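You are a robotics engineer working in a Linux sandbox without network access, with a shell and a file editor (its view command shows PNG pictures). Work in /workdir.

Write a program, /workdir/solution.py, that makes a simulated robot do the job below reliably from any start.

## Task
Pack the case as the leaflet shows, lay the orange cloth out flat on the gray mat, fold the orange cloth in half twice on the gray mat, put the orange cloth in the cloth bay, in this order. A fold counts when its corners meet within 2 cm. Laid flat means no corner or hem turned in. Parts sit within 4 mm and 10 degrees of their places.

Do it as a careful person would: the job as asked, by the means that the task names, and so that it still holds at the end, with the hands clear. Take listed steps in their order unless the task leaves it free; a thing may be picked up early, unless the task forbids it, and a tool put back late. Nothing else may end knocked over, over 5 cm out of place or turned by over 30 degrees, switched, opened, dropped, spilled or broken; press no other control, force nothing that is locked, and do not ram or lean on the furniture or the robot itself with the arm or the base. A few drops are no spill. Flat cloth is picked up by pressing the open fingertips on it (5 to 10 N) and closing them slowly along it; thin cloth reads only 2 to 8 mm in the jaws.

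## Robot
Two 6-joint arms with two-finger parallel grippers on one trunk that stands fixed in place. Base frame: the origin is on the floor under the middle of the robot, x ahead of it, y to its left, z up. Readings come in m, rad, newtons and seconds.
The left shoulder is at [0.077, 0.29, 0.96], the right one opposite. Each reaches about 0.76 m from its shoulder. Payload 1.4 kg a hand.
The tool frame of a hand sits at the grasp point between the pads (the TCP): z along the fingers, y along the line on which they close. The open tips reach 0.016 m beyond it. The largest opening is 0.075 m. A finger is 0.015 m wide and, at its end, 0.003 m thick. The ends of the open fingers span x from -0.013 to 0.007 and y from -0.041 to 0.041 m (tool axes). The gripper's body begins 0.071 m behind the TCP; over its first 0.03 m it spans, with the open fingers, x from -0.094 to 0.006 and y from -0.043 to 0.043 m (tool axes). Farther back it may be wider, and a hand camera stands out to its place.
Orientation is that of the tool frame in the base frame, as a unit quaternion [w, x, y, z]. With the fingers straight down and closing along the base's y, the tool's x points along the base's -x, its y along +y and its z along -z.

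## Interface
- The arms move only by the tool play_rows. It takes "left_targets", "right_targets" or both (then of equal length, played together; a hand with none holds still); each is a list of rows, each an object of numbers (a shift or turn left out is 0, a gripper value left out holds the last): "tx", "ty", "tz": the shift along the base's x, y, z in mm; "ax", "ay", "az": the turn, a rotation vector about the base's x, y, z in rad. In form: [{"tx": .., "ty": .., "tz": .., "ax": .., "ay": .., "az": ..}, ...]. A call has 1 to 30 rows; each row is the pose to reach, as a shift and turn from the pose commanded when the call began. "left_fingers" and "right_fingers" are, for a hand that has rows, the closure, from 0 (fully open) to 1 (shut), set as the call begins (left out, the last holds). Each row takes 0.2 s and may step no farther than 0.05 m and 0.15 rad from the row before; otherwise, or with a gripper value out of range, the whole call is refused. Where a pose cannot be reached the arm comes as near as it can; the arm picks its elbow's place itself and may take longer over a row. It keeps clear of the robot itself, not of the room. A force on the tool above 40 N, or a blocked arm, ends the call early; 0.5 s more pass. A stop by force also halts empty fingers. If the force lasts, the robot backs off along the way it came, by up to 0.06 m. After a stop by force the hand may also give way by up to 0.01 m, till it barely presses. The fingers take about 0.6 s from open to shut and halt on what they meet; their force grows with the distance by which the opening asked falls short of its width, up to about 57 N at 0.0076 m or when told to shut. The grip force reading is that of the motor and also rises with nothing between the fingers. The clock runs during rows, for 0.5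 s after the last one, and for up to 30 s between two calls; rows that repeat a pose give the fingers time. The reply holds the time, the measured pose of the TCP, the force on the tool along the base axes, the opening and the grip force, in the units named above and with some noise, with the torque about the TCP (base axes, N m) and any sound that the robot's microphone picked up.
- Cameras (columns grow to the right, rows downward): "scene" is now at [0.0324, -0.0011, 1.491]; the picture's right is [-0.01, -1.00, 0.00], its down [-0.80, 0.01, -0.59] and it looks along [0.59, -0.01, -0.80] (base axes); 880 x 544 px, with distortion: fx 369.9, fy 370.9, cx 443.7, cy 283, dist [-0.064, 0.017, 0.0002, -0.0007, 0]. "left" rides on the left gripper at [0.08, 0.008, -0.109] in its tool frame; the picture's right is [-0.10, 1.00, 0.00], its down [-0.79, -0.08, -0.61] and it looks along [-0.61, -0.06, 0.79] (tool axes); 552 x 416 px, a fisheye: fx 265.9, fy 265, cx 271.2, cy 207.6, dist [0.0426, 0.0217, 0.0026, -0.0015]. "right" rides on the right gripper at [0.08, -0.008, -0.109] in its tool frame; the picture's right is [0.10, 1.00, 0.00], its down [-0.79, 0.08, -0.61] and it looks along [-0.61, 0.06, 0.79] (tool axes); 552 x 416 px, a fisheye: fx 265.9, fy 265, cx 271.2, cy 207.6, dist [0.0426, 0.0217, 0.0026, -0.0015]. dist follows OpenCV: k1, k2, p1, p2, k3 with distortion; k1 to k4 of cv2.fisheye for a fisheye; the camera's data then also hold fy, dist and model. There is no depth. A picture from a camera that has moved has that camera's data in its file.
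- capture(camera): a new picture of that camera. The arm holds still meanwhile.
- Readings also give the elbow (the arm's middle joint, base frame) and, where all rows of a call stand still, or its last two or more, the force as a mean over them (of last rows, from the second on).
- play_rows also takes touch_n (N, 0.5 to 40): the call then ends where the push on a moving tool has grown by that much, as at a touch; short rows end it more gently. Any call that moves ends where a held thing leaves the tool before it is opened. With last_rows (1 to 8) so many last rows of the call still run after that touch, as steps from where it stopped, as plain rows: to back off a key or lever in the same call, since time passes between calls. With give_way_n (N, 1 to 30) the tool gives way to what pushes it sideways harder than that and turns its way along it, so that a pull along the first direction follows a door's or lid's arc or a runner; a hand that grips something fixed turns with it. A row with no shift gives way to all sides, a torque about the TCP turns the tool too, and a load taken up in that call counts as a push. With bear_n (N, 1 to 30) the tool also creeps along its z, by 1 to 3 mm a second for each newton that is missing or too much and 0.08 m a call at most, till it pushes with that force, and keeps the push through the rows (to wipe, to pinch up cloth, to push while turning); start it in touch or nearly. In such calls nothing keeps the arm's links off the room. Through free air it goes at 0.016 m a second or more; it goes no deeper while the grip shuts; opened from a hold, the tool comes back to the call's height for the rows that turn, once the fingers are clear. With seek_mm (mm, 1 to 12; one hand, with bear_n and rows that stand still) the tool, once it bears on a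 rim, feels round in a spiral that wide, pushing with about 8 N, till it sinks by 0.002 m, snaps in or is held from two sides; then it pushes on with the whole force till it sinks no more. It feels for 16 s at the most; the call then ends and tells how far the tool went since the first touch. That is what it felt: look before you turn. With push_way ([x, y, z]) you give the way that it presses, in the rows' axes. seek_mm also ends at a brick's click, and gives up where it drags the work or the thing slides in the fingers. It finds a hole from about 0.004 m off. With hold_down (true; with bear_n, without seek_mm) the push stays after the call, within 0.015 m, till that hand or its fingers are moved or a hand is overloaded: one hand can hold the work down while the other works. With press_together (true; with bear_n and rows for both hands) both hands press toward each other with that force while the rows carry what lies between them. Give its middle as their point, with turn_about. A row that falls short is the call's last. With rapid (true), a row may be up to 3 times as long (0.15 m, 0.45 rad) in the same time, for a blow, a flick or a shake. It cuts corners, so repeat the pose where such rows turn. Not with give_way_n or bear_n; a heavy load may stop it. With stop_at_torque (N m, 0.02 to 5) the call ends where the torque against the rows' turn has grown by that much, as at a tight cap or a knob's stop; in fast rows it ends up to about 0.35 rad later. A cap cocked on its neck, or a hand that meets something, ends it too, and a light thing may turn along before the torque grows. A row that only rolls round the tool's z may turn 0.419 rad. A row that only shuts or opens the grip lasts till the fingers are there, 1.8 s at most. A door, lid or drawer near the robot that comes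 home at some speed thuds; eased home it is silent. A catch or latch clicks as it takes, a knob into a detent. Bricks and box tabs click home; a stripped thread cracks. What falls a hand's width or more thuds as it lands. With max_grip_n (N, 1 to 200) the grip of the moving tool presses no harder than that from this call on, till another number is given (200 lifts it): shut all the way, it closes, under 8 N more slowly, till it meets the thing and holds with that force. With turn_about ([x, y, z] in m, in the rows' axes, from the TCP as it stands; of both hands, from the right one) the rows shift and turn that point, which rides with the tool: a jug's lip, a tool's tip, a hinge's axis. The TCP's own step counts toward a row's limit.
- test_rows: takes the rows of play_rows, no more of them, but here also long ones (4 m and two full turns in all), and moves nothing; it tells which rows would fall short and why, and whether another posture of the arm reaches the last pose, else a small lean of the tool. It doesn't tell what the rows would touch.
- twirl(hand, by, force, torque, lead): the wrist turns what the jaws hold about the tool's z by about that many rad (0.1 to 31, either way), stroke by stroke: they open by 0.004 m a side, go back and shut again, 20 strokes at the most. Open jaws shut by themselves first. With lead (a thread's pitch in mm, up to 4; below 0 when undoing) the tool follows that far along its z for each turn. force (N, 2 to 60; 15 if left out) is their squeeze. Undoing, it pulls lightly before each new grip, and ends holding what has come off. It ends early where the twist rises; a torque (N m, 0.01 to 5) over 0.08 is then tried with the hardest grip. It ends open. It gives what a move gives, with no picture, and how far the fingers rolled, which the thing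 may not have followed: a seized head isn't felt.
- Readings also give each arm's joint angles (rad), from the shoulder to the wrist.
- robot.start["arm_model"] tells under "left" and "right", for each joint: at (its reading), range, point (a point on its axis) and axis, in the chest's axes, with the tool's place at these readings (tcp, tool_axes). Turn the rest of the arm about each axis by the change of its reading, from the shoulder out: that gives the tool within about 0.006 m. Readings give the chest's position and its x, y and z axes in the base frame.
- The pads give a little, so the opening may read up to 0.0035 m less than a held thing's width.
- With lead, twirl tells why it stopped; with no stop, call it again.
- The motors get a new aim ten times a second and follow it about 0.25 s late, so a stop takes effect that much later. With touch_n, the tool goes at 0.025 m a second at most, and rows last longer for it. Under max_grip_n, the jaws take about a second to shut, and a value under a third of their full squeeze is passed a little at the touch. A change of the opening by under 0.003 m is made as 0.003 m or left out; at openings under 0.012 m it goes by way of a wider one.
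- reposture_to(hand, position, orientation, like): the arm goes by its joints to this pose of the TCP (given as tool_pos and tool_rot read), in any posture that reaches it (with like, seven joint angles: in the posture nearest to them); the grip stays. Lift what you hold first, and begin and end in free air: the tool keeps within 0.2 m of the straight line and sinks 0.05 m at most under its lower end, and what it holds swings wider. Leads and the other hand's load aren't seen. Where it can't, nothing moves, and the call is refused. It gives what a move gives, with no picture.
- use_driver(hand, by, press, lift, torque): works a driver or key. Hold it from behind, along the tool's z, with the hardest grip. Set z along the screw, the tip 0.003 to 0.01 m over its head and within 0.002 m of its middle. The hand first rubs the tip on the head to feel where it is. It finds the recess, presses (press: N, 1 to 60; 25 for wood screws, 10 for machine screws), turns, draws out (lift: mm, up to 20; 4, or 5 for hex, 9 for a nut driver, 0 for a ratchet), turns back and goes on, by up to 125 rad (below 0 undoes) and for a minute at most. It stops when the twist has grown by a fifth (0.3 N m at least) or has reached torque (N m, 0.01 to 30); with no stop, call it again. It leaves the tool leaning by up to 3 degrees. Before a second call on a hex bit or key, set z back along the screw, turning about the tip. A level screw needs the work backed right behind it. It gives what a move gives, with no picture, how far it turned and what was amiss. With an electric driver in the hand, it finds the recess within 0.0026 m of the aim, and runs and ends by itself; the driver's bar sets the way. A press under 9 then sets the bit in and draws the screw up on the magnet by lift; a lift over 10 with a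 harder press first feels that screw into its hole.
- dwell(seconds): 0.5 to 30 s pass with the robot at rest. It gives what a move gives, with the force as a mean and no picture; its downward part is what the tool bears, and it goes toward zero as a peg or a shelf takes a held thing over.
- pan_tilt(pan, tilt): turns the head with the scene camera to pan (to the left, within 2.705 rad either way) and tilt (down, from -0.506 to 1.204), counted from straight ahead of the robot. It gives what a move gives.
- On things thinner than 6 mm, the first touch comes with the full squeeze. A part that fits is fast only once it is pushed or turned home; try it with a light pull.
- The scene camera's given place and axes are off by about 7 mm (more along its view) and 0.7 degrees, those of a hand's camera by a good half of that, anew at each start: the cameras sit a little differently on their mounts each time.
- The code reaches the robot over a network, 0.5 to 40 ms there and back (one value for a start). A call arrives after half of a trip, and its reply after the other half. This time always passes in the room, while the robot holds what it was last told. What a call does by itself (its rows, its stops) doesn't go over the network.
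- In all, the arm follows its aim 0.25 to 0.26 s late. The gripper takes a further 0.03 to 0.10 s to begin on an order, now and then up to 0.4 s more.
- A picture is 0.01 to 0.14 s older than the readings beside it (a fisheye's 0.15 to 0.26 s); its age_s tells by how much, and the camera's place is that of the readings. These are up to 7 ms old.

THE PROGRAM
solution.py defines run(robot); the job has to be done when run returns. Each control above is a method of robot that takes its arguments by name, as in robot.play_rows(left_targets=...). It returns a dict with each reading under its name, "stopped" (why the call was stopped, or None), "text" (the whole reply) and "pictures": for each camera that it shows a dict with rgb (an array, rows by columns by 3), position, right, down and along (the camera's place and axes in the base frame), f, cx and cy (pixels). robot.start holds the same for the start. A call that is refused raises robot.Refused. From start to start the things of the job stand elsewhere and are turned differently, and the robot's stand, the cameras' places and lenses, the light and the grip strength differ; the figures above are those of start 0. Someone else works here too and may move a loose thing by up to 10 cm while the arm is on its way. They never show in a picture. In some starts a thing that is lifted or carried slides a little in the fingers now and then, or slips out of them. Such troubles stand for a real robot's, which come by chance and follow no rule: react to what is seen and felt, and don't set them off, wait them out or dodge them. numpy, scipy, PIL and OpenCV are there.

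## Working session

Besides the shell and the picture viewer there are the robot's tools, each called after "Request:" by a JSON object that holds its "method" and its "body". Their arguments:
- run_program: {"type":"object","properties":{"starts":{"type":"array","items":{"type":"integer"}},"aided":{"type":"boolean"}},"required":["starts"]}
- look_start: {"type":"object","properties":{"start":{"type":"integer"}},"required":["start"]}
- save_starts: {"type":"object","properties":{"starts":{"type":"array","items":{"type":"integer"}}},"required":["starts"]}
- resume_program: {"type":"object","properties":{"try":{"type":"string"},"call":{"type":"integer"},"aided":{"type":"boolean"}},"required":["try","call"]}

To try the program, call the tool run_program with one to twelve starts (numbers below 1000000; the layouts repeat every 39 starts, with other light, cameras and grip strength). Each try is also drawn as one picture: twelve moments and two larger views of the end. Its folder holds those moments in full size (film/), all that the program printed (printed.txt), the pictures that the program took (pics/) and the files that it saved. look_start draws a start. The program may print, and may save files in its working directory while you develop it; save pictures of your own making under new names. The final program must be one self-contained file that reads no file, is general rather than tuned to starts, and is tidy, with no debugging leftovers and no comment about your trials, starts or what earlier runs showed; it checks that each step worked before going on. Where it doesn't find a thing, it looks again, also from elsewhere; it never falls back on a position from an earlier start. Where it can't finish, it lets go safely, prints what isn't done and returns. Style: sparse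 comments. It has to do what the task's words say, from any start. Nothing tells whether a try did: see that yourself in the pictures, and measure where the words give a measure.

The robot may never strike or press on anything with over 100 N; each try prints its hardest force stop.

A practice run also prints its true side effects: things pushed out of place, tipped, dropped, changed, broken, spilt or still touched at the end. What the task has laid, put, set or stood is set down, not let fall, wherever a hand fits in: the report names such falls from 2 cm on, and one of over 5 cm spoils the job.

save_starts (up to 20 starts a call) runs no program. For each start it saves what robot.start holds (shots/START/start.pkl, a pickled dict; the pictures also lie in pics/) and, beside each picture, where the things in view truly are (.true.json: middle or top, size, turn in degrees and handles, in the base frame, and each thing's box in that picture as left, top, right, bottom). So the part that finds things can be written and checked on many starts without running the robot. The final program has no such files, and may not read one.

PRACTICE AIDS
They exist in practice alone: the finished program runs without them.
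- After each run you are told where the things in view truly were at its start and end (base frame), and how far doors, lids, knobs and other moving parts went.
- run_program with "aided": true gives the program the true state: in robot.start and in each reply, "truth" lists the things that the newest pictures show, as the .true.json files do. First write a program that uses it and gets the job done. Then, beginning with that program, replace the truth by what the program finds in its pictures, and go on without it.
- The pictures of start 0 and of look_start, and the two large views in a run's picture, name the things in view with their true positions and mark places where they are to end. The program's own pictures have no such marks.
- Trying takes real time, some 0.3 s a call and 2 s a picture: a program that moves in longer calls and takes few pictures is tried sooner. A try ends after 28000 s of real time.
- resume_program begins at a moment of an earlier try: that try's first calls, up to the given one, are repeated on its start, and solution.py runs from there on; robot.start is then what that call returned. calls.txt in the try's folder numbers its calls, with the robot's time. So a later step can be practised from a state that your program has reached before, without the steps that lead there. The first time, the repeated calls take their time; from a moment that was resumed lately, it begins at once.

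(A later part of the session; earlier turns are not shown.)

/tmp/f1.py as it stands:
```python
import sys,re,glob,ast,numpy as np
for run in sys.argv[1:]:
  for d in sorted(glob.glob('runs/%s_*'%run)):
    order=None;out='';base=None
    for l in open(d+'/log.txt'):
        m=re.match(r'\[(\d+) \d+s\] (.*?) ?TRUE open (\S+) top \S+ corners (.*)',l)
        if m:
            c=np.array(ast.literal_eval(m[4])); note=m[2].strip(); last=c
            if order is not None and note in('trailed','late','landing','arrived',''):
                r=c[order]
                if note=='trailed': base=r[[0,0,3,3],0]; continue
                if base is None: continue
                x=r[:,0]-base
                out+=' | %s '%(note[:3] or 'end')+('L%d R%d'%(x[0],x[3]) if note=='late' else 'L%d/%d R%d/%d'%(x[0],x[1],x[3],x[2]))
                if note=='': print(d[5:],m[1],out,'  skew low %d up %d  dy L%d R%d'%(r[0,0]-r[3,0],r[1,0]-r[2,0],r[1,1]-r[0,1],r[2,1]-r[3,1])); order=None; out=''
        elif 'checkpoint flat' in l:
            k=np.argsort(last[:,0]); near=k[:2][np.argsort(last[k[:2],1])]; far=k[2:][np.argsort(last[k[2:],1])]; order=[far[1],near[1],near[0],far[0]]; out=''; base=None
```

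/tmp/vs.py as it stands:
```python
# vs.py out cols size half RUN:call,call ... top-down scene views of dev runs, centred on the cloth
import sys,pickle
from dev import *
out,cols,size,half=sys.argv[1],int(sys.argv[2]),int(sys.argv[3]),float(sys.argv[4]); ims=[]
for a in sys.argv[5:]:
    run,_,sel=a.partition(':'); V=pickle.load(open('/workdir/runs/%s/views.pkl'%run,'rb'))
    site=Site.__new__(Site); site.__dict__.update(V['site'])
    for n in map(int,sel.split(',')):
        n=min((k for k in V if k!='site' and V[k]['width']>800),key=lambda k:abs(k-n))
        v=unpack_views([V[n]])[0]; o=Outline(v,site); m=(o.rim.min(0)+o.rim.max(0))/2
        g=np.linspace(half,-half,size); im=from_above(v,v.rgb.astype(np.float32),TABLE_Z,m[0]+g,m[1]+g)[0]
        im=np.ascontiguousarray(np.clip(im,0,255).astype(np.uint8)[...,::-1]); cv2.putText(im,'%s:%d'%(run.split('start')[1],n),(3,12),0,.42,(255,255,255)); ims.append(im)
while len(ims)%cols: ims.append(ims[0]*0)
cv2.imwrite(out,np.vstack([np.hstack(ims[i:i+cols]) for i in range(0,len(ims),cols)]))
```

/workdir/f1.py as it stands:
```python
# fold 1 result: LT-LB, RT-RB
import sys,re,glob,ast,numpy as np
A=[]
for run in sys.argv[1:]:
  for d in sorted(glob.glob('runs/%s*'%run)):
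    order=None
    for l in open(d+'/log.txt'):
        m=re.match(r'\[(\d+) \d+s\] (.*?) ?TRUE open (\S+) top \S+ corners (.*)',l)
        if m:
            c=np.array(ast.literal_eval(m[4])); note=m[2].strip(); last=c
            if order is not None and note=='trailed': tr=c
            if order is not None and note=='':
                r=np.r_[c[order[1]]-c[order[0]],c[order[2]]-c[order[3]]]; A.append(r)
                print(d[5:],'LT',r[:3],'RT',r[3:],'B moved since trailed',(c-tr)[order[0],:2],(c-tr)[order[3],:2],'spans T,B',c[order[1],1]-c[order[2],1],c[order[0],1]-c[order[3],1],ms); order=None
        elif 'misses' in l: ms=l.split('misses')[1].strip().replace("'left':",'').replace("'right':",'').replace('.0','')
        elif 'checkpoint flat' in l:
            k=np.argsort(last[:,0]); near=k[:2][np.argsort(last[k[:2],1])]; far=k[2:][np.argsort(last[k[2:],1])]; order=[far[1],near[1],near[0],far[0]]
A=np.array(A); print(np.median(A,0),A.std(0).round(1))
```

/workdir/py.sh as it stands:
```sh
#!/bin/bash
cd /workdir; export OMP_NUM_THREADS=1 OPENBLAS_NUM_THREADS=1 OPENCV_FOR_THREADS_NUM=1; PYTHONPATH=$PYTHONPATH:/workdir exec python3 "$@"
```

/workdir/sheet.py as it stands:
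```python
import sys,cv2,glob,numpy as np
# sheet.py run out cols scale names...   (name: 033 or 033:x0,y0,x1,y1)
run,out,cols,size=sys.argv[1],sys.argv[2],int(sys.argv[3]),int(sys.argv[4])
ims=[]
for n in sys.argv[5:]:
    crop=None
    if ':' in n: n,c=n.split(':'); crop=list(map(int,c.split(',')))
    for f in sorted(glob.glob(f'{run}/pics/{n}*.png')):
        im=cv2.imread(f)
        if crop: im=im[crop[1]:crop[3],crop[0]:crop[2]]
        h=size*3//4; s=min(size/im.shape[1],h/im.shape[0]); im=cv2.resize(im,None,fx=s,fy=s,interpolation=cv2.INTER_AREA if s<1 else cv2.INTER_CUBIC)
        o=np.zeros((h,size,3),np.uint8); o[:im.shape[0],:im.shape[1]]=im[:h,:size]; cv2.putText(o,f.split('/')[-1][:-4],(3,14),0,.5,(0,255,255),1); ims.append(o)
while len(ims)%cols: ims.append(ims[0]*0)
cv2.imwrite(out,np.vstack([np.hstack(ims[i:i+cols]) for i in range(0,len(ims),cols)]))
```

```bash
cd /workdir && python3 /tmp/f1.py 046 047 048 049 050 051 052 2>/dev/null | cut -c1-150 | tail -60; grep -n "JAWS *=\|JAWS," src/*.py | head -3; grep -n "BADFOLD" -B12 runs/056_start0/log.txt | cut -c1-200; grep -n "def pressing" -A16 src/*.py
```

```text
049_start0 106  | end L-19/-19 R6/16   skew low -27 up -37  dy L0 R5
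049_start0 175  | end L-8/-15 R-16/-18   skew low -1 up -6  dy L-2 R-1
049_start1 232  | end L-11/-17 R-23/-22   skew low 15 up 8  dy L1 R1
049_start11 216  | end L-19/-17 R-16/-19   skew low -7 up -2  dy L3 R8
049_start14 97  | end L-21/-18 R-11/-15   skew low -4 up 3  dy L-11 R-10
049_start14 204  | end L-17/-14 R-18/-19   skew low -1 up 3  dy L0 R-3
049_start19 141  | end L-18/-18 R-20/-21   skew low 3 up 4  dy L5 R4
049_start25 104  | end L-22/-20 R-14/-19   skew low -12 up -5  dy L-1 R0
049_start32 102  | end L-12/-18 R-16/-18   skew low 8 up 4  dy L4 R4
049_start33 107  | end L-24/-20 R-13/-14   skew low -12 up -7  dy L-7 R-8
049_start35 258  | end L-20/-19 R-11/-17   skew low 7 up 14  dy L-6 R1
049_start4 138  | end L-12/-17 R-20/-21   skew low 11 up 7  dy L-1 R3
049_start7 95  | end L-18/-15 R-16/-14   skew low -6 up -5  dy L-4 R-6
049_start7 297  | end L-13/-20 R-17/-21   skew low 10 up 7  dy L2 R6
050_start28 394  | lat L3 R-7 | end L-12/0 R-21/3   skew low 6 up -6  dy L3 R3
050_start34 617  | lat L-7 R4 | end L-23/-4 R-14/-5   skew low -11 up -1  dy L-1 R-2
050_start36 389  | lat L-6 R2 | end L-22/-4 R-13/-5   skew low -16 up -6  dy L-3 R-2
050_start37 377  | lat L0 R0 | end L-19/-7 R10/39   skew low -32 up -49  dy L0 R4
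050_start38 366  | lat L-1 R0 | end L-19/-5 R-18/-2   skew low -8 up -10  dy L0 R-4
050_start41 360  | lat L-2 R2 | end L-22/-4 R-16/-1   skew low -9 up -6  dy L1 R-5
050_start42 365  | lat L-5 R5 | end L-19/-5 R-16/-5   skew low -5 up -2  dy L1 R-3
050_start45 412  | lat L-5 R4 | end L-18/-2 R-12/-1   skew low -5 up 0  dy L-8 R-3
050_start48 346  | lat L-2 R1 | end L-14/-3 R-18/-4   skew low -5 up -8  dy L-6 R-6
050_start49 353  | lat L-4 R2 | end L-16/2 R-13/-5   skew low -5 up 5  dy L-3 R-2
050_start51 487  | lat L-4 R3 | end L-21/-5 R-12/-4   skew low -14 up -6  dy L-3 R-1
051_start0 97  | lat L0 R0 | end L-12/-16 R-16/-14   skew low -8 up -14  dy L1 R0
051_start1 109  | lat L-5 R3 | end L-25/-17 R-13/-12   skew low -15 up -8  dy L-3 R-4
051_start14 99  | lat L-17 R13 | end L-39/-23 R-5/-3   skew low -14 up 0  dy L-3 R-1
051_start32 116  | lat L1 R-2 | end L-15/-13 R-23/-15   skew low 12 up 6  dy L2 R2
051_start33 109  | lat L-5 R9 | end L-31/-16 R-9/-7   skew low -15 up -2  dy L1 R-2
051_start35 172  | lat L2 R-3 | end L-16/-7 R-27/-13   skew low 12 up 7  dy L-2 R2
051_start4 181  | lat L0 R1 | end L-18/-21 R-14/-14   skew low 10 up 7  dy L2 R1
051_start7 108  | lat L-2 R2 | end L-22/-12 R-13/-8   skew low -11 up -6  dy L-2 R-4
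052_start10 130  | lat L-3 R2 | end L-28/-20 R12/32   skew low -45 up -57  dy L0 R7
052_start11 128  | lat L8 R-12 | end L-5/-6 R-22/-29   skew low 9 up 15  dy L0 R14
052_start12 118  | lat L-1 R0 | end L-21/-16 R-15/-11   skew low -13 up -12  dy L-3 R-5
052_start13 121  | lat L-7 R5 | end L-33/-23 R-8/-11   skew low -25 up -12  dy L-1 R0
052_start15 130  | lat L-3 R2 | end L-25/-19 R-15/-16   skew low -12 up -5  dy L-4 R0
052_start2 115  | lat L-1 R3 | end L-29/-15 R-15/-6   skew low -27 up -22  dy L2 R-6
052_start25 109  | lat L-2 R1 | end L-27/-17 R-13/-13   skew low -21 up -11  dy L0 R3
052_start25 204  | lat L-4 R3 | end L-24/-18 R-13/-12   skew low -17 up -12  dy L-2 R-3
052_start3 130  | lat L-3 R1 | end L-26/-18 R-18/-14   skew low -19 up -15  dy L-4 R-1
052_start6 203  | lat L0 R1 | end L-20/-16 R-15/-12   skew low -6 up -5  dy L-4 R-4
052_start8 222  | lat L5 R-6 | end L-11/-6 R-28/-29   skew low 1 up 7  dy L2 R7
052_start9 140  | lat L-2 R2 | end L-21/-13 R-12/-12   skew low -10 up -2  dy L0 R-1
src/h_pinch.py:3:NIB, JAWS = vec(0.0, 0.0, 0.014), 0.03
src/h_pinch.py:106:    def __init__(self, room, routes, closings=None, turns=None, held=None, slides=None, opening=JAWS, slack=0.45,
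131-[139 256s] iron 0.0278 1
132-[139 256s] press [('left', [-160, 37], [0.11, -0.15, 0.5], [0.11, -0.15, 0.5]), ('right', [-153, -23], [-0.6, -0.15, -0.45], [-0.6, -0.15, -0.45])] cost 0.0278
133-[139 256s]    passing [0.0983 0.0983 0.0983]
134-[143 265s]   change 0.0100
135-[145 268s]   pressed left miss [-1.3 -2.1  2.2] F [1.1 2.9 7.5]
136-[145 268s]   pressed right miss [-0.8  1.7  2. ] F [-1.1 -1.7  6.2]
137-[146 271s]   slid left [-5. 49.  3.] [-6. 58.  0.] [ 0.6 -1.   2.8]
138-[146 271s]   slid right [-2.  4.  0.] [0. 0. 0.] [-2.2 -2.3 10.6]
139-[147 274s]    passing [0.1733 0.1652 0.1616]
140-[150 280s]  TRUE open 0.2700 top 0.7590 corners [[-185, 81, 2], [-184, 87, 9], [-197, 87, 4], [-184, 82, 3]]
141-[150 280s]  MEET [ 1.7  7.8  9.3 13.6 13.9 14. ]
142-[150 280s] area 0.262 x(-176,-44 a94 f0.5) x(-47,-24 a90 f1.2) x(-69,105 a113 f1.9) 2(-195,86 a93 f0.3) [130 132 127 132]
143:[150 280s] BADFOLD 2
src/h_pinch.py:192:def pressing(arm, T, force):
src/h_pinch.py-193-    """Joint angles to command so that the tool at this pose pushes with that force."""
src/h_pinch.py-194-    q = arm.joints_for(T, arm.aimed)[0]
src/h_pinch.py-195-    return q + force @ arm.chain.forward(q)[1][:3] / STIFFNESS
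```

```bash
cd /workdir && cat src/h_pinch.py
```

```text
NIB, JAWS = vec(0.0, 0.0, 0.014), 0.03
STIFFNESS = vec(75, 75, 75, 15, 15, 15)
# The hand as balls (tool x, y, z, radius), and the arm's as shares of its links (link, share, radius).
HAND_BALLS = np.array([(x, y, -0.085, 0.026) for x in (-0.076, -0.044, -0.012) for y in (-0.032, 0.0, 0.032)]
                      + [(-0.044, 0, -0.135, 0.04), (-0.03, 0, -0.045, 0.038), (-0.008, 0, -0.008, 0.022),
                         (0.045, 0, -0.118, 0.01), (0.086, 0, -0.116, 0.016)])
ARM_BALLS = ((0, 0.3, 0.055), (0, 0.65, 0.055), (1, 0.0, 0.055), (1, 0.35, 0.045), (1, 0.7, 0.045), (2, 0.0, 0.05),
             (2, 1.0, 0.053))
RADII = np.r_[HAND_BALLS[:, 3], [ball[2] for ball in ARM_BALLS]].astype(np.float32)
LEANS, ROLLS = (-0.3, -0.15, 0.0, 0.15, 0.3, 0.45, 0.6, 0.72), (-0.5, -0.25, 0.0, 0.25, 0.5)


def combined(*values):
    return np.array(list(itertools.product(*values)))


def heading_of(way):
    return float(np.arctan2(way[1], way[0]))


def towards(angle):
    return vec(np.cos(angle), np.sin(angle), 0.0)


def nib_poses(point, angles):
    """For rows of yaw, lean and roll: the tool's poses that have the lowest edge of the shut fingertips at the point."""
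    R = Rotation.from_euler("ZYX", np.reshape(angles, (-1, 3)) * (1, -1, -1)).as_matrix() @ DOWN
    T = np.tile(np.eye(4), (len(R), 1, 1))
    T[:, :3, :3] = R
    T[:, :3, 3] = point - R @ NIB - (R[:, 2] @ (FINGER_FACE[:2] - NIB).T).min(1)[:, None] * UP
    return T


def lowering(yaw, way):
    """The sign of the roll that lowers the finger on this side."""
    return np.sign(towards(yaw + np.pi / 2) @ way)


def balls_of(arm, T):
    """The middles of the balls that stand for the arm, for each of the tool's poses."""
    joints = arm.chain.postures(T)[2]
    links = [joints[:, k] * (1 - share) + joints[:, k + 1] * share for k, share, _ in ARM_BALLS]
    hand = HAND_BALLS[:, :3] @ T[:, :3, :3].transpose(0, 2, 1) + T[:, None, :3, 3]
    return np.concatenate([hand, np.stack(links, 1)], 1).astype(np.float32)


def arms_apart(first, second):
    """The least gap between two arms, for each pose of the one with each of the other."""
    a, b = first.reshape(-1, 3) - first[0, 0], second.reshape(-1, 3) - first[0, 0]
    distance = np.sqrt(np.maximum(dot(a, a)[:, None] + dot(b, b) - 2 * a @ b.T, 0))
    return (distance.reshape(len(first), len(RADII), len(second), -1) - RADII[:, None, None] - RADII).min((1, 3))


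class Stances:
    """How a hand can come to have its tips at a point and slide on: rows of yaw, lean and roll, each with a cost."""

    def __init__(self, arm, point, angles, cost, slide=None, coming=()):
        self.arm, self.point, self.coming = arm, point, coming
        self.slides = [np.zeros(3)] + ([] if slide is None else [slide])
        margin = np.min([self._margins(nib_poses(point + slide, angles)) for slide in self.slides], 0)
        cost = cost + 0.4 * (np.maximum(0.3 - margin, 0) / 0.25) ** 2
        keep = np.flatnonzero(margin > 0.07)
        keep = keep[np.argsort(cost[keep])][:120]
        self.angles, self.T, self.cost = angles[keep], nib_poses(point, angles)[keep], cost[keep]

    def _margins(self, T):
        q, bend, _ = self.arm.chain.postures(T)
        q, limits = q - self.arm.errors[:6], self.arm.chain.limits
        return np.minimum(np.minimum(q - limits[:, 0], limits[:, 1] - q).min(1), bend - 0.34)

    def sound(self, k, room, opening, rise):
        near, poses = room.around(self.point, 0.3), [shifted(self.T[k], slide) for slide in self.slides]
        passed = (nudged(T, gap(T, poses[0]) * share) for T in self.coming for share in (0.33, 0.67))
        return (all(room.clearance(T, opening, near)[0] > 0.009 and room.over_case(T, opening) and self.arm.ease(T) > 0
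                    for T in poses) and all(room.clearance(T, 0.0, near)[0] > 0.006 for T in passed)
                and (not rise or self.arm.ease(shifted(poses[-1], rise * UP)) > -0.03))


def best_stances(choices, room, opening, rise=0.0):
    """The cheapest stance of each hand that keeps it clear of the room and the other arm, and the cost of them."""
    if not all(len(choice.cost) for choice in choices):
        return None, np.inf
    total = choices[0].cost[:, None] + (choices[1].cost if len(choices) > 1 else 0.0)
    if len(choices) > 1:
        apart = arms_apart(*(balls_of(choice.arm, choice.T) for choice in choices))
        total = np.where(apart > 0.02, total + (np.maximum(0.045 - apart, 0) / 0.02) ** 2, np.inf)
    while np.isfinite(total.min()):
        picks = np.unravel_index(np.argmin(total), total.shape)
        unsound = [n for n, choice in enumerate(choices) if not choice.sound(picks[n], room, opening, rise)]
        if not unsound:
            return [choice.angles[k] for choice, k in zip(choices, picks)], float(total.min())
        for n in unsound:
            np.moveaxis(total, n, 0)[picks[n]] = np.inf
    return None, np.inf


class Handling:
    """How one or two hands pinch the cloth at the first of their points and carry it through the others.

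    closings are the headings along which the fingers should close, turns how far the cloth has turned at each point;
    held gives the stances of hands that hold it already, slides how far they go on from the last point, and dips, for
    each point, toward which side and how far they should roll."""

    def __init__(self, room, routes, closings=None, turns=None, held=None, slides=None, opening=JAWS, slack=0.45,
                 rolls=ROLLS, dips=None):
        self.arms, self.opening, self.slides, self.cost = list(routes), opening, slides or {}, np.inf
        self.routes = {arm: np.array(route) for arm, route in routes.items()}
        self.count, self.helpers = len(self.routes[self.arms[0]]), []
        self.rolls, self.dips = np.array(rolls), np.zeros((self.count, 3)) if dips is None else dips
        self.turns = turns or {arm: np.zeros(self.count) for arm in self.arms}
        starts = [([held[arm] for arm in self.arms], 0.0)] if held else self._starts(room, closings, slack)
        for first, cost in starts:
            angles, cost = self._follow(room, first, cost)
            if cost < self.cost:
                self.cost, self.angles = cost, {arm: np.array(angles)[:, n] for n, arm in enumerate(self.arms)}

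    @property
    def feasible(self):
        return bool(np.isfinite(self.cost))

    def _wanted(self, yaw, k):
        return vec(yaw, 0, towards(yaw + np.pi / 2) @ self.dips[k])

    def _starts(self, room, closings, slack):
        grid = combined(np.linspace(-slack, slack, 7), LEANS, (0.0,))
        cost = (grid[:, 0] / slack) ** 2 + (grid[:, 1] / 0.9) ** 2
        slides = self.slides if self.count == 1 else {}
        choices = [[Stances(arm, self.routes[arm][0], grid + self._wanted(wrap(closings[arm] + turn), 0), cost,
                            slides.get(arm)) for turn in (-np.pi / 2, np.pi / 2)] for arm in self.arms]
        return sorted((best_stances(both, room, self.opening, 0.03) for both in itertools.product(*choices)),
                      key=lambda start: start[1])

    def _follow(self, room, first, total):
        angles = [first]
        for k in range(1, self.count):
            if total >= self.cost:
                return None, np.inf
            choices, last = [], k == self.count - 1
            for n, arm in enumerate(self.arms):
                wanted, before = self._wanted(first[n][0] + self.turns[arm][k], k), angles[-1][n]
                steps = np.r_[-0.8, -0.4, -0.2, 0, 0.2, 0.4, 0.8, wanted[0] - before[0] + vec(-0.3, -0.15, 0, 0.15, 0.3)]
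                options = combined(before[0] + steps[np.abs(steps) < 1.1], LEANS, wanted[2] + self.rolls)
                change = options - before - (self.turns[arm][k] - self.turns[arm][k - 1], 0, 0)
                cost = ((options - wanted) / ((0.25, 0.8, 0.1) if last else (0.8, 1.0, 0.7))) ** 2 + (change / 0.9) ** 2
                slide, coming = self.slides.get(arm) if last else None, nib_poses(self.routes[arm][k - 1], before)
                choices.append(Stances(arm, self.routes[arm][k], options, cost.sum(1), slide, coming))
            picks, cost = best_stances(choices, room, self.opening if last else 0.0, 0.03 * last)
            angles.append(picks)
            total += cost * (1 if last else 1 / self.count)
        return angles, total

    def assist(self, room, arm, point):
        """Adds the other hand, to bear on a point while this one takes hold, if there is room for it."""
        grid = combined(np.linspace(-0.9, 0.9, 7), LEANS, arm.side * vec(0.45, 0.6))
        cost = np.sum((grid - arm.side * vec(0.6, 0, 0.6)) ** 2, 1)
        choices = [Stances(own, self.routes[own][0], self.angles[own][:1], np.zeros(1)) for own in self.arms]
        picks = best_stances([*choices, Stances(arm, point, grid, cost)], room, self.opening, 0.03)[0]
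        if picks:
            self.arms, self.helpers = [*self.arms, arm], [arm]
            self.routes[arm], self.angles[arm] = point[None], picks[-1][None]

    def only(self, arm):
        own = copy.copy(self)
        own.arms = [arm]
        return own

    def shift(self, shifts):
        for arm, shift in shifts.items():
            self.routes[arm] = self.routes[arm] + shift

    def pose(self, arm, k, shift=0.0):
        return nib_poses(self.routes[arm][k] + shift, self.angles[arm][k])[0]

    def poses(self, keys, shift=0.0):
        return {arm: [self.pose(arm, k, shift) for k in keys] for arm in self.arms}

    def above(self, room, k, height, back=0.0):
        """Poses over one of the points, drawn back toward the shoulders, turned as little as may be from those there."""
        grid = combined((-0.3, 0, 0.3), LEANS, ROLLS)
        choices = []
        for arm in self.arms:
            options = grid + (self.angles[arm][k][0], 0, 0)
            way = (self.routes[arm][k] - arm.base) * (1, 1, 0)
            point = self.routes[arm][k] + height * UP - unit(way) * np.clip(norm(way) - 0.27, 0, back)
            choices.append(Stances(arm, point, options, np.sum((options - self.angles[arm][k]) ** 2, 1) / 0.2))
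        picks = best_stances(choices, room, self.opening)[0] or [self.angles[arm][k] for arm in self.arms]
        return {choice.arm: nib_poses(choice.point, row)[0] for choice, row in zip(choices, picks)}


def pressing(arm, T, force):
    """Joint angles to command so that the tool at this pose pushes with that force."""
    q = arm.joints_for(T, arm.aimed)[0]
    return q + force @ arm.chain.forward(q)[1][:3] / STIFFNESS
```

```bash
cd /workdir && grep -n "def on_mat" -A8 src/i_outline.py; grep -n "MAT_HALF\|^MAT" src/*.py | head -5; grep -n "TRUE" runs/056_start0/log.txt | sed -n 8,22p | cut -c1-160; ./py.sh /tmp/vs.py v/a.png 4 400 0.1 056_start0:150 2>&1 | tail -2; ls runs/056_start7/pics | sed -n 25,60p | tr '\n' ' '
```

```text
98:    def on_mat(self, margin):
99-        return bool(self.site.within("mat", self.rim, MAT_HALF + margin).all())
100-
101-    def thickest(self):
102-        """Points well inside the cloth, the farthest from its rim first."""
103-        depth = ndimage.distance_transform_edt(self.orange)[::10, ::10]
104-        cells = np.argwhere(depth > 12)
105-        cells = 10 * cells[np.argsort(-depth[depth > 12])]
106-        points = np.c_[self.xs[cells[:, 0]], self.ys[cells[:, 1]], np.full(len(cells), self.z)]
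src/b_edges.py:182:MAT_HALF, BOARD_HALF, CASE_HALF = vec(0.18, 0.20), vec(0.16, 0.185), vec(0.1555, 0.1026)
src/b_edges.py:198:    "mat": box_edges((0.0, 0.0), MAT_HALF, TABLE_Z, GREENER, 0.01),
src/e_find.py:36:                            site.within("board", points, BOARD_HALF), site.within("mat", points, MAT_HALF)], [3, 1, 2])
src/i_outline.py:99:        return bool(self.site.within("mat", self.rim, MAT_HALF + margin).all())
83:[93 183s] shut TRUE open 0.9300 top 0.7540 corners [[97, 93, 1], [89, -171, 3], [-146, -175, 0], [-149, 89, 1]]
88:[98 190s] trailed TRUE open 0.6000 top 0.8580 corners [[-152, 85, 3], [-144, -177, 1], [-6, -178, 98], [-7, 79, 90]]
92:[100 193s] late TRUE open 0.5000 top 0.8020 corners [[-155, 86, 3], [-144, -177, 1], [-85, -182, 43], [-94, 87, 46]]
97:[102 197s] landing TRUE open 0.4700 top 0.7590 corners [[-168, 86, 3], [-143, -175, 1], [-140, -177, 6], [-155, 87, 2]]
101:[104 199s] arrived TRUE open 0.4700 top 0.7540 corners [[-170, 86, 2], [-147, -176, 0], [-146, -178, 1], [-157, 87, 1]]
104:[111 213s]  TRUE open 0.4900 top 0.7530 corners [[-181, 83, 2], [-149, -178, 1], [-159, -179, 1], [-176, 84, 3]]
112:[123 234s] shut TRUE open 0.4500 top 0.7600 corners [[-181, 82, 2], [-123, -165, 1], [-140, -177, 1], [-176, 83, 3]]
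116:[126 238s] top TRUE open 0.2600 top 0.8670 corners [[-180, 83, 2], [-137, -43, 102], [-170, -33, 104], [-175, 84, 2]]
120:[128 240s] arrived TRUE open 0.2400 top 0.7870 corners [[-180, 83, 2], [-147, 41, 27], [-183, 52, 43], [-176, 84, 3]]
124:[130 242s] arrived TRUE open 0.2400 top 0.7880 corners [[-180, 83, 2], [-144, 43, 27], [-180, 56, 43], [-175, 85, 3]]
128:[139 256s]  TRUE open 0.2600 top 0.7680 corners [[-181, 83, 2], [-170, 83, 28], [-189, 91, 3], [-177, 85, 3]]
140:[150 280s]  TRUE open 0.2700 top 0.7590 corners [[-185, 81, 2], [-184, 87, 9], [-197, 87, 4], [-184, 82, 3]]
149:[159 300s] shut TRUE open 0.2500 top 0.7610 corners [[-186, 80, 2], [-169, 81, 21], [-182, 87, 1], [-185, 81, 2]]
152:[169 319s]  TRUE open 0.3600 top 0.7690 corners [[-59, 21, 1], [-64, 164, 18], [-62, 189, 3], [-45, -2, 1]]
166:[181 344s] shut TRUE open 0.3400 top 0.7710 corners [[-58, 20, 2], [-77, 164, 24], [-75, 179, 0], [-60, -1, 1]]
041_scene.json 041_scene.png 042_left.json 042_left.png 043_right.json 043_right.png 066_scene.json 066_scene.png 070_left.json 070_left.png 071_right.json 071_right.png 080_scene.json 080_scene.png 084_left.json 084_left.png 085_right.json 085_right.png 093_scene.json 093_scene.png 096_left.json 096_left.png 097_right.json 097_right.png 106_scene.json 106_scene.png 110_left.json 110_left.png 111_right.json 111_right.png 116_scene.json 116_scene.png 117_left.json 117_left.png 118_right.json 118_right.png 
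```

```bash
cd /workdir && python3 sheet.py runs/056_start7 v/a.png 3 520 093_ 096_ 097_ 106_ 2>&1 | tail -1; ls runs/056_start7/ runs/056_start7/pics | head -80 | tr '\n' ' '; grep -n "def peek" -A14 devtail.py
```

```text
runs/056_start7/: calls.txt cp_f1.pkl cp_f2.pkl cp_flat.pkl film film.png log.txt pics printed.txt rec.pkl solution.py views.pkl  runs/056_start7/pics: 000_left.json 000_left.png 000_right.json 000_right.png 000_scene.json 000_scene.png 008_scene.json 008_scene.png 009_left.json 009_left.png 010_right.json 010_right.png 015_right.json 015_right.png 026_scene.json 026_scene.png 029_left.json 029_left.png 030_right.json 030_right.png 034_left.json 034_left.png 035_right.json 035_right.png 041_scene.json 041_scene.png 042_left.json 042_left.png 043_right.json 043_right.png 066_scene.json 066_scene.png 070_left.json 070_left.png 071_right.json 071_right.png 080_scene.json 080_scene.png 084_left.json 084_left.png 085_right.json 085_right.png 093_scene.json 093_scene.png 096_left.json 096_left.png 097_right.json 097_right.png 106_scene.json 106_scene.png 110_left.json 110_left.png 111_right.json 111_right.png 116_scene.json 116_scene.png 117_left.json 117_left.png 118_right.json 118_right.png 121_scene.json 121_scene.png 123_scene.json 123_scene.png 125_scene.json 80:def peek(H,note,arms=()):
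81-    if PICS and (PICS is True or PICS==1 or note in PICS):
82-        H.rig.scene(); true_cloth(H.rig,note)
83-        for a in arms: H.rig.robot.capture(camera=a.name)
84-
85-class DevStop(Exception): pass
86-def DEVSTOP(): raise DevStop()
87-T0=[0.0]; LIMIT=420
88-def packed_bodies(rig):
89-    P=Packer(rig); return [p.body(P.goal(p))[::3] for p in P.parts]
90-
91-def thaw(robot,n):
92-    """go on from a resumed moment that has no checkpoint"""
93-    _,d=pickle.load(open('/workdir/runs/008_start%d/cp_cal.pkl'%START,'rb')); robot.start=d['start']; robot.start0=d['start']; rig=Rig(robot); _now[1]=n
94-    rig.site=Site.__new__(Site); rig.site.__dict__.update(d['site']); rig.scene_fix=d['fix']
```

```bash
cd /workdir && cat /tmp/vs.py | head -30; ./py.sh /tmp/vs.py v/a.png 4 440 0.16 056_start7:101,103,105,112 056_start11:63,65,67,74 056_start1:159,161,163,170
```

```text
# vs.py out cols size half RUN:call,call ... top-down scene views of dev runs, centred on the cloth
import sys,pickle
from dev import *
out,cols,size,half=sys.argv[1],int(sys.argv[2]),int(sys.argv[3]),float(sys.argv[4]); ims=[]
for a in sys.argv[5:]:
    run,_,sel=a.partition(':'); V=pickle.load(open('/workdir/runs/%s/views.pkl'%run,'rb'))
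    site=Site.__new__(Site); site.__dict__.update(V['site'])
    for n in map(int,sel.split(',')):
        n=min((k for k in V if k!='site' and V[k]['width']>800),key=lambda k:abs(k-n))
        v=unpack_views([V[n]])[0]; o=Outline(v,site); m=(o.rim.min(0)+o.rim.max(0))/2
        g=np.linspace(half,-half,size); im=from_above(v,v.rgb.astype(np.float32),TABLE_Z,m[0]+g,m[1]+g)[0]
        im=np.ascontiguousarray(np.clip(im,0,255).astype(np.uint8)[...,::-1]); cv2.putText(im,'%s:%d'%(run.split('start')[1],n),(3,12),0,.42,(255,255,255)); ims.append(im)
while len(ims)%cols: ims.append(ims[0]*0)
cv2.imwrite(out,np.vstack([np.hstack(ims[i:i+cols]) for i in range(0,len(ims),cols)]))
```

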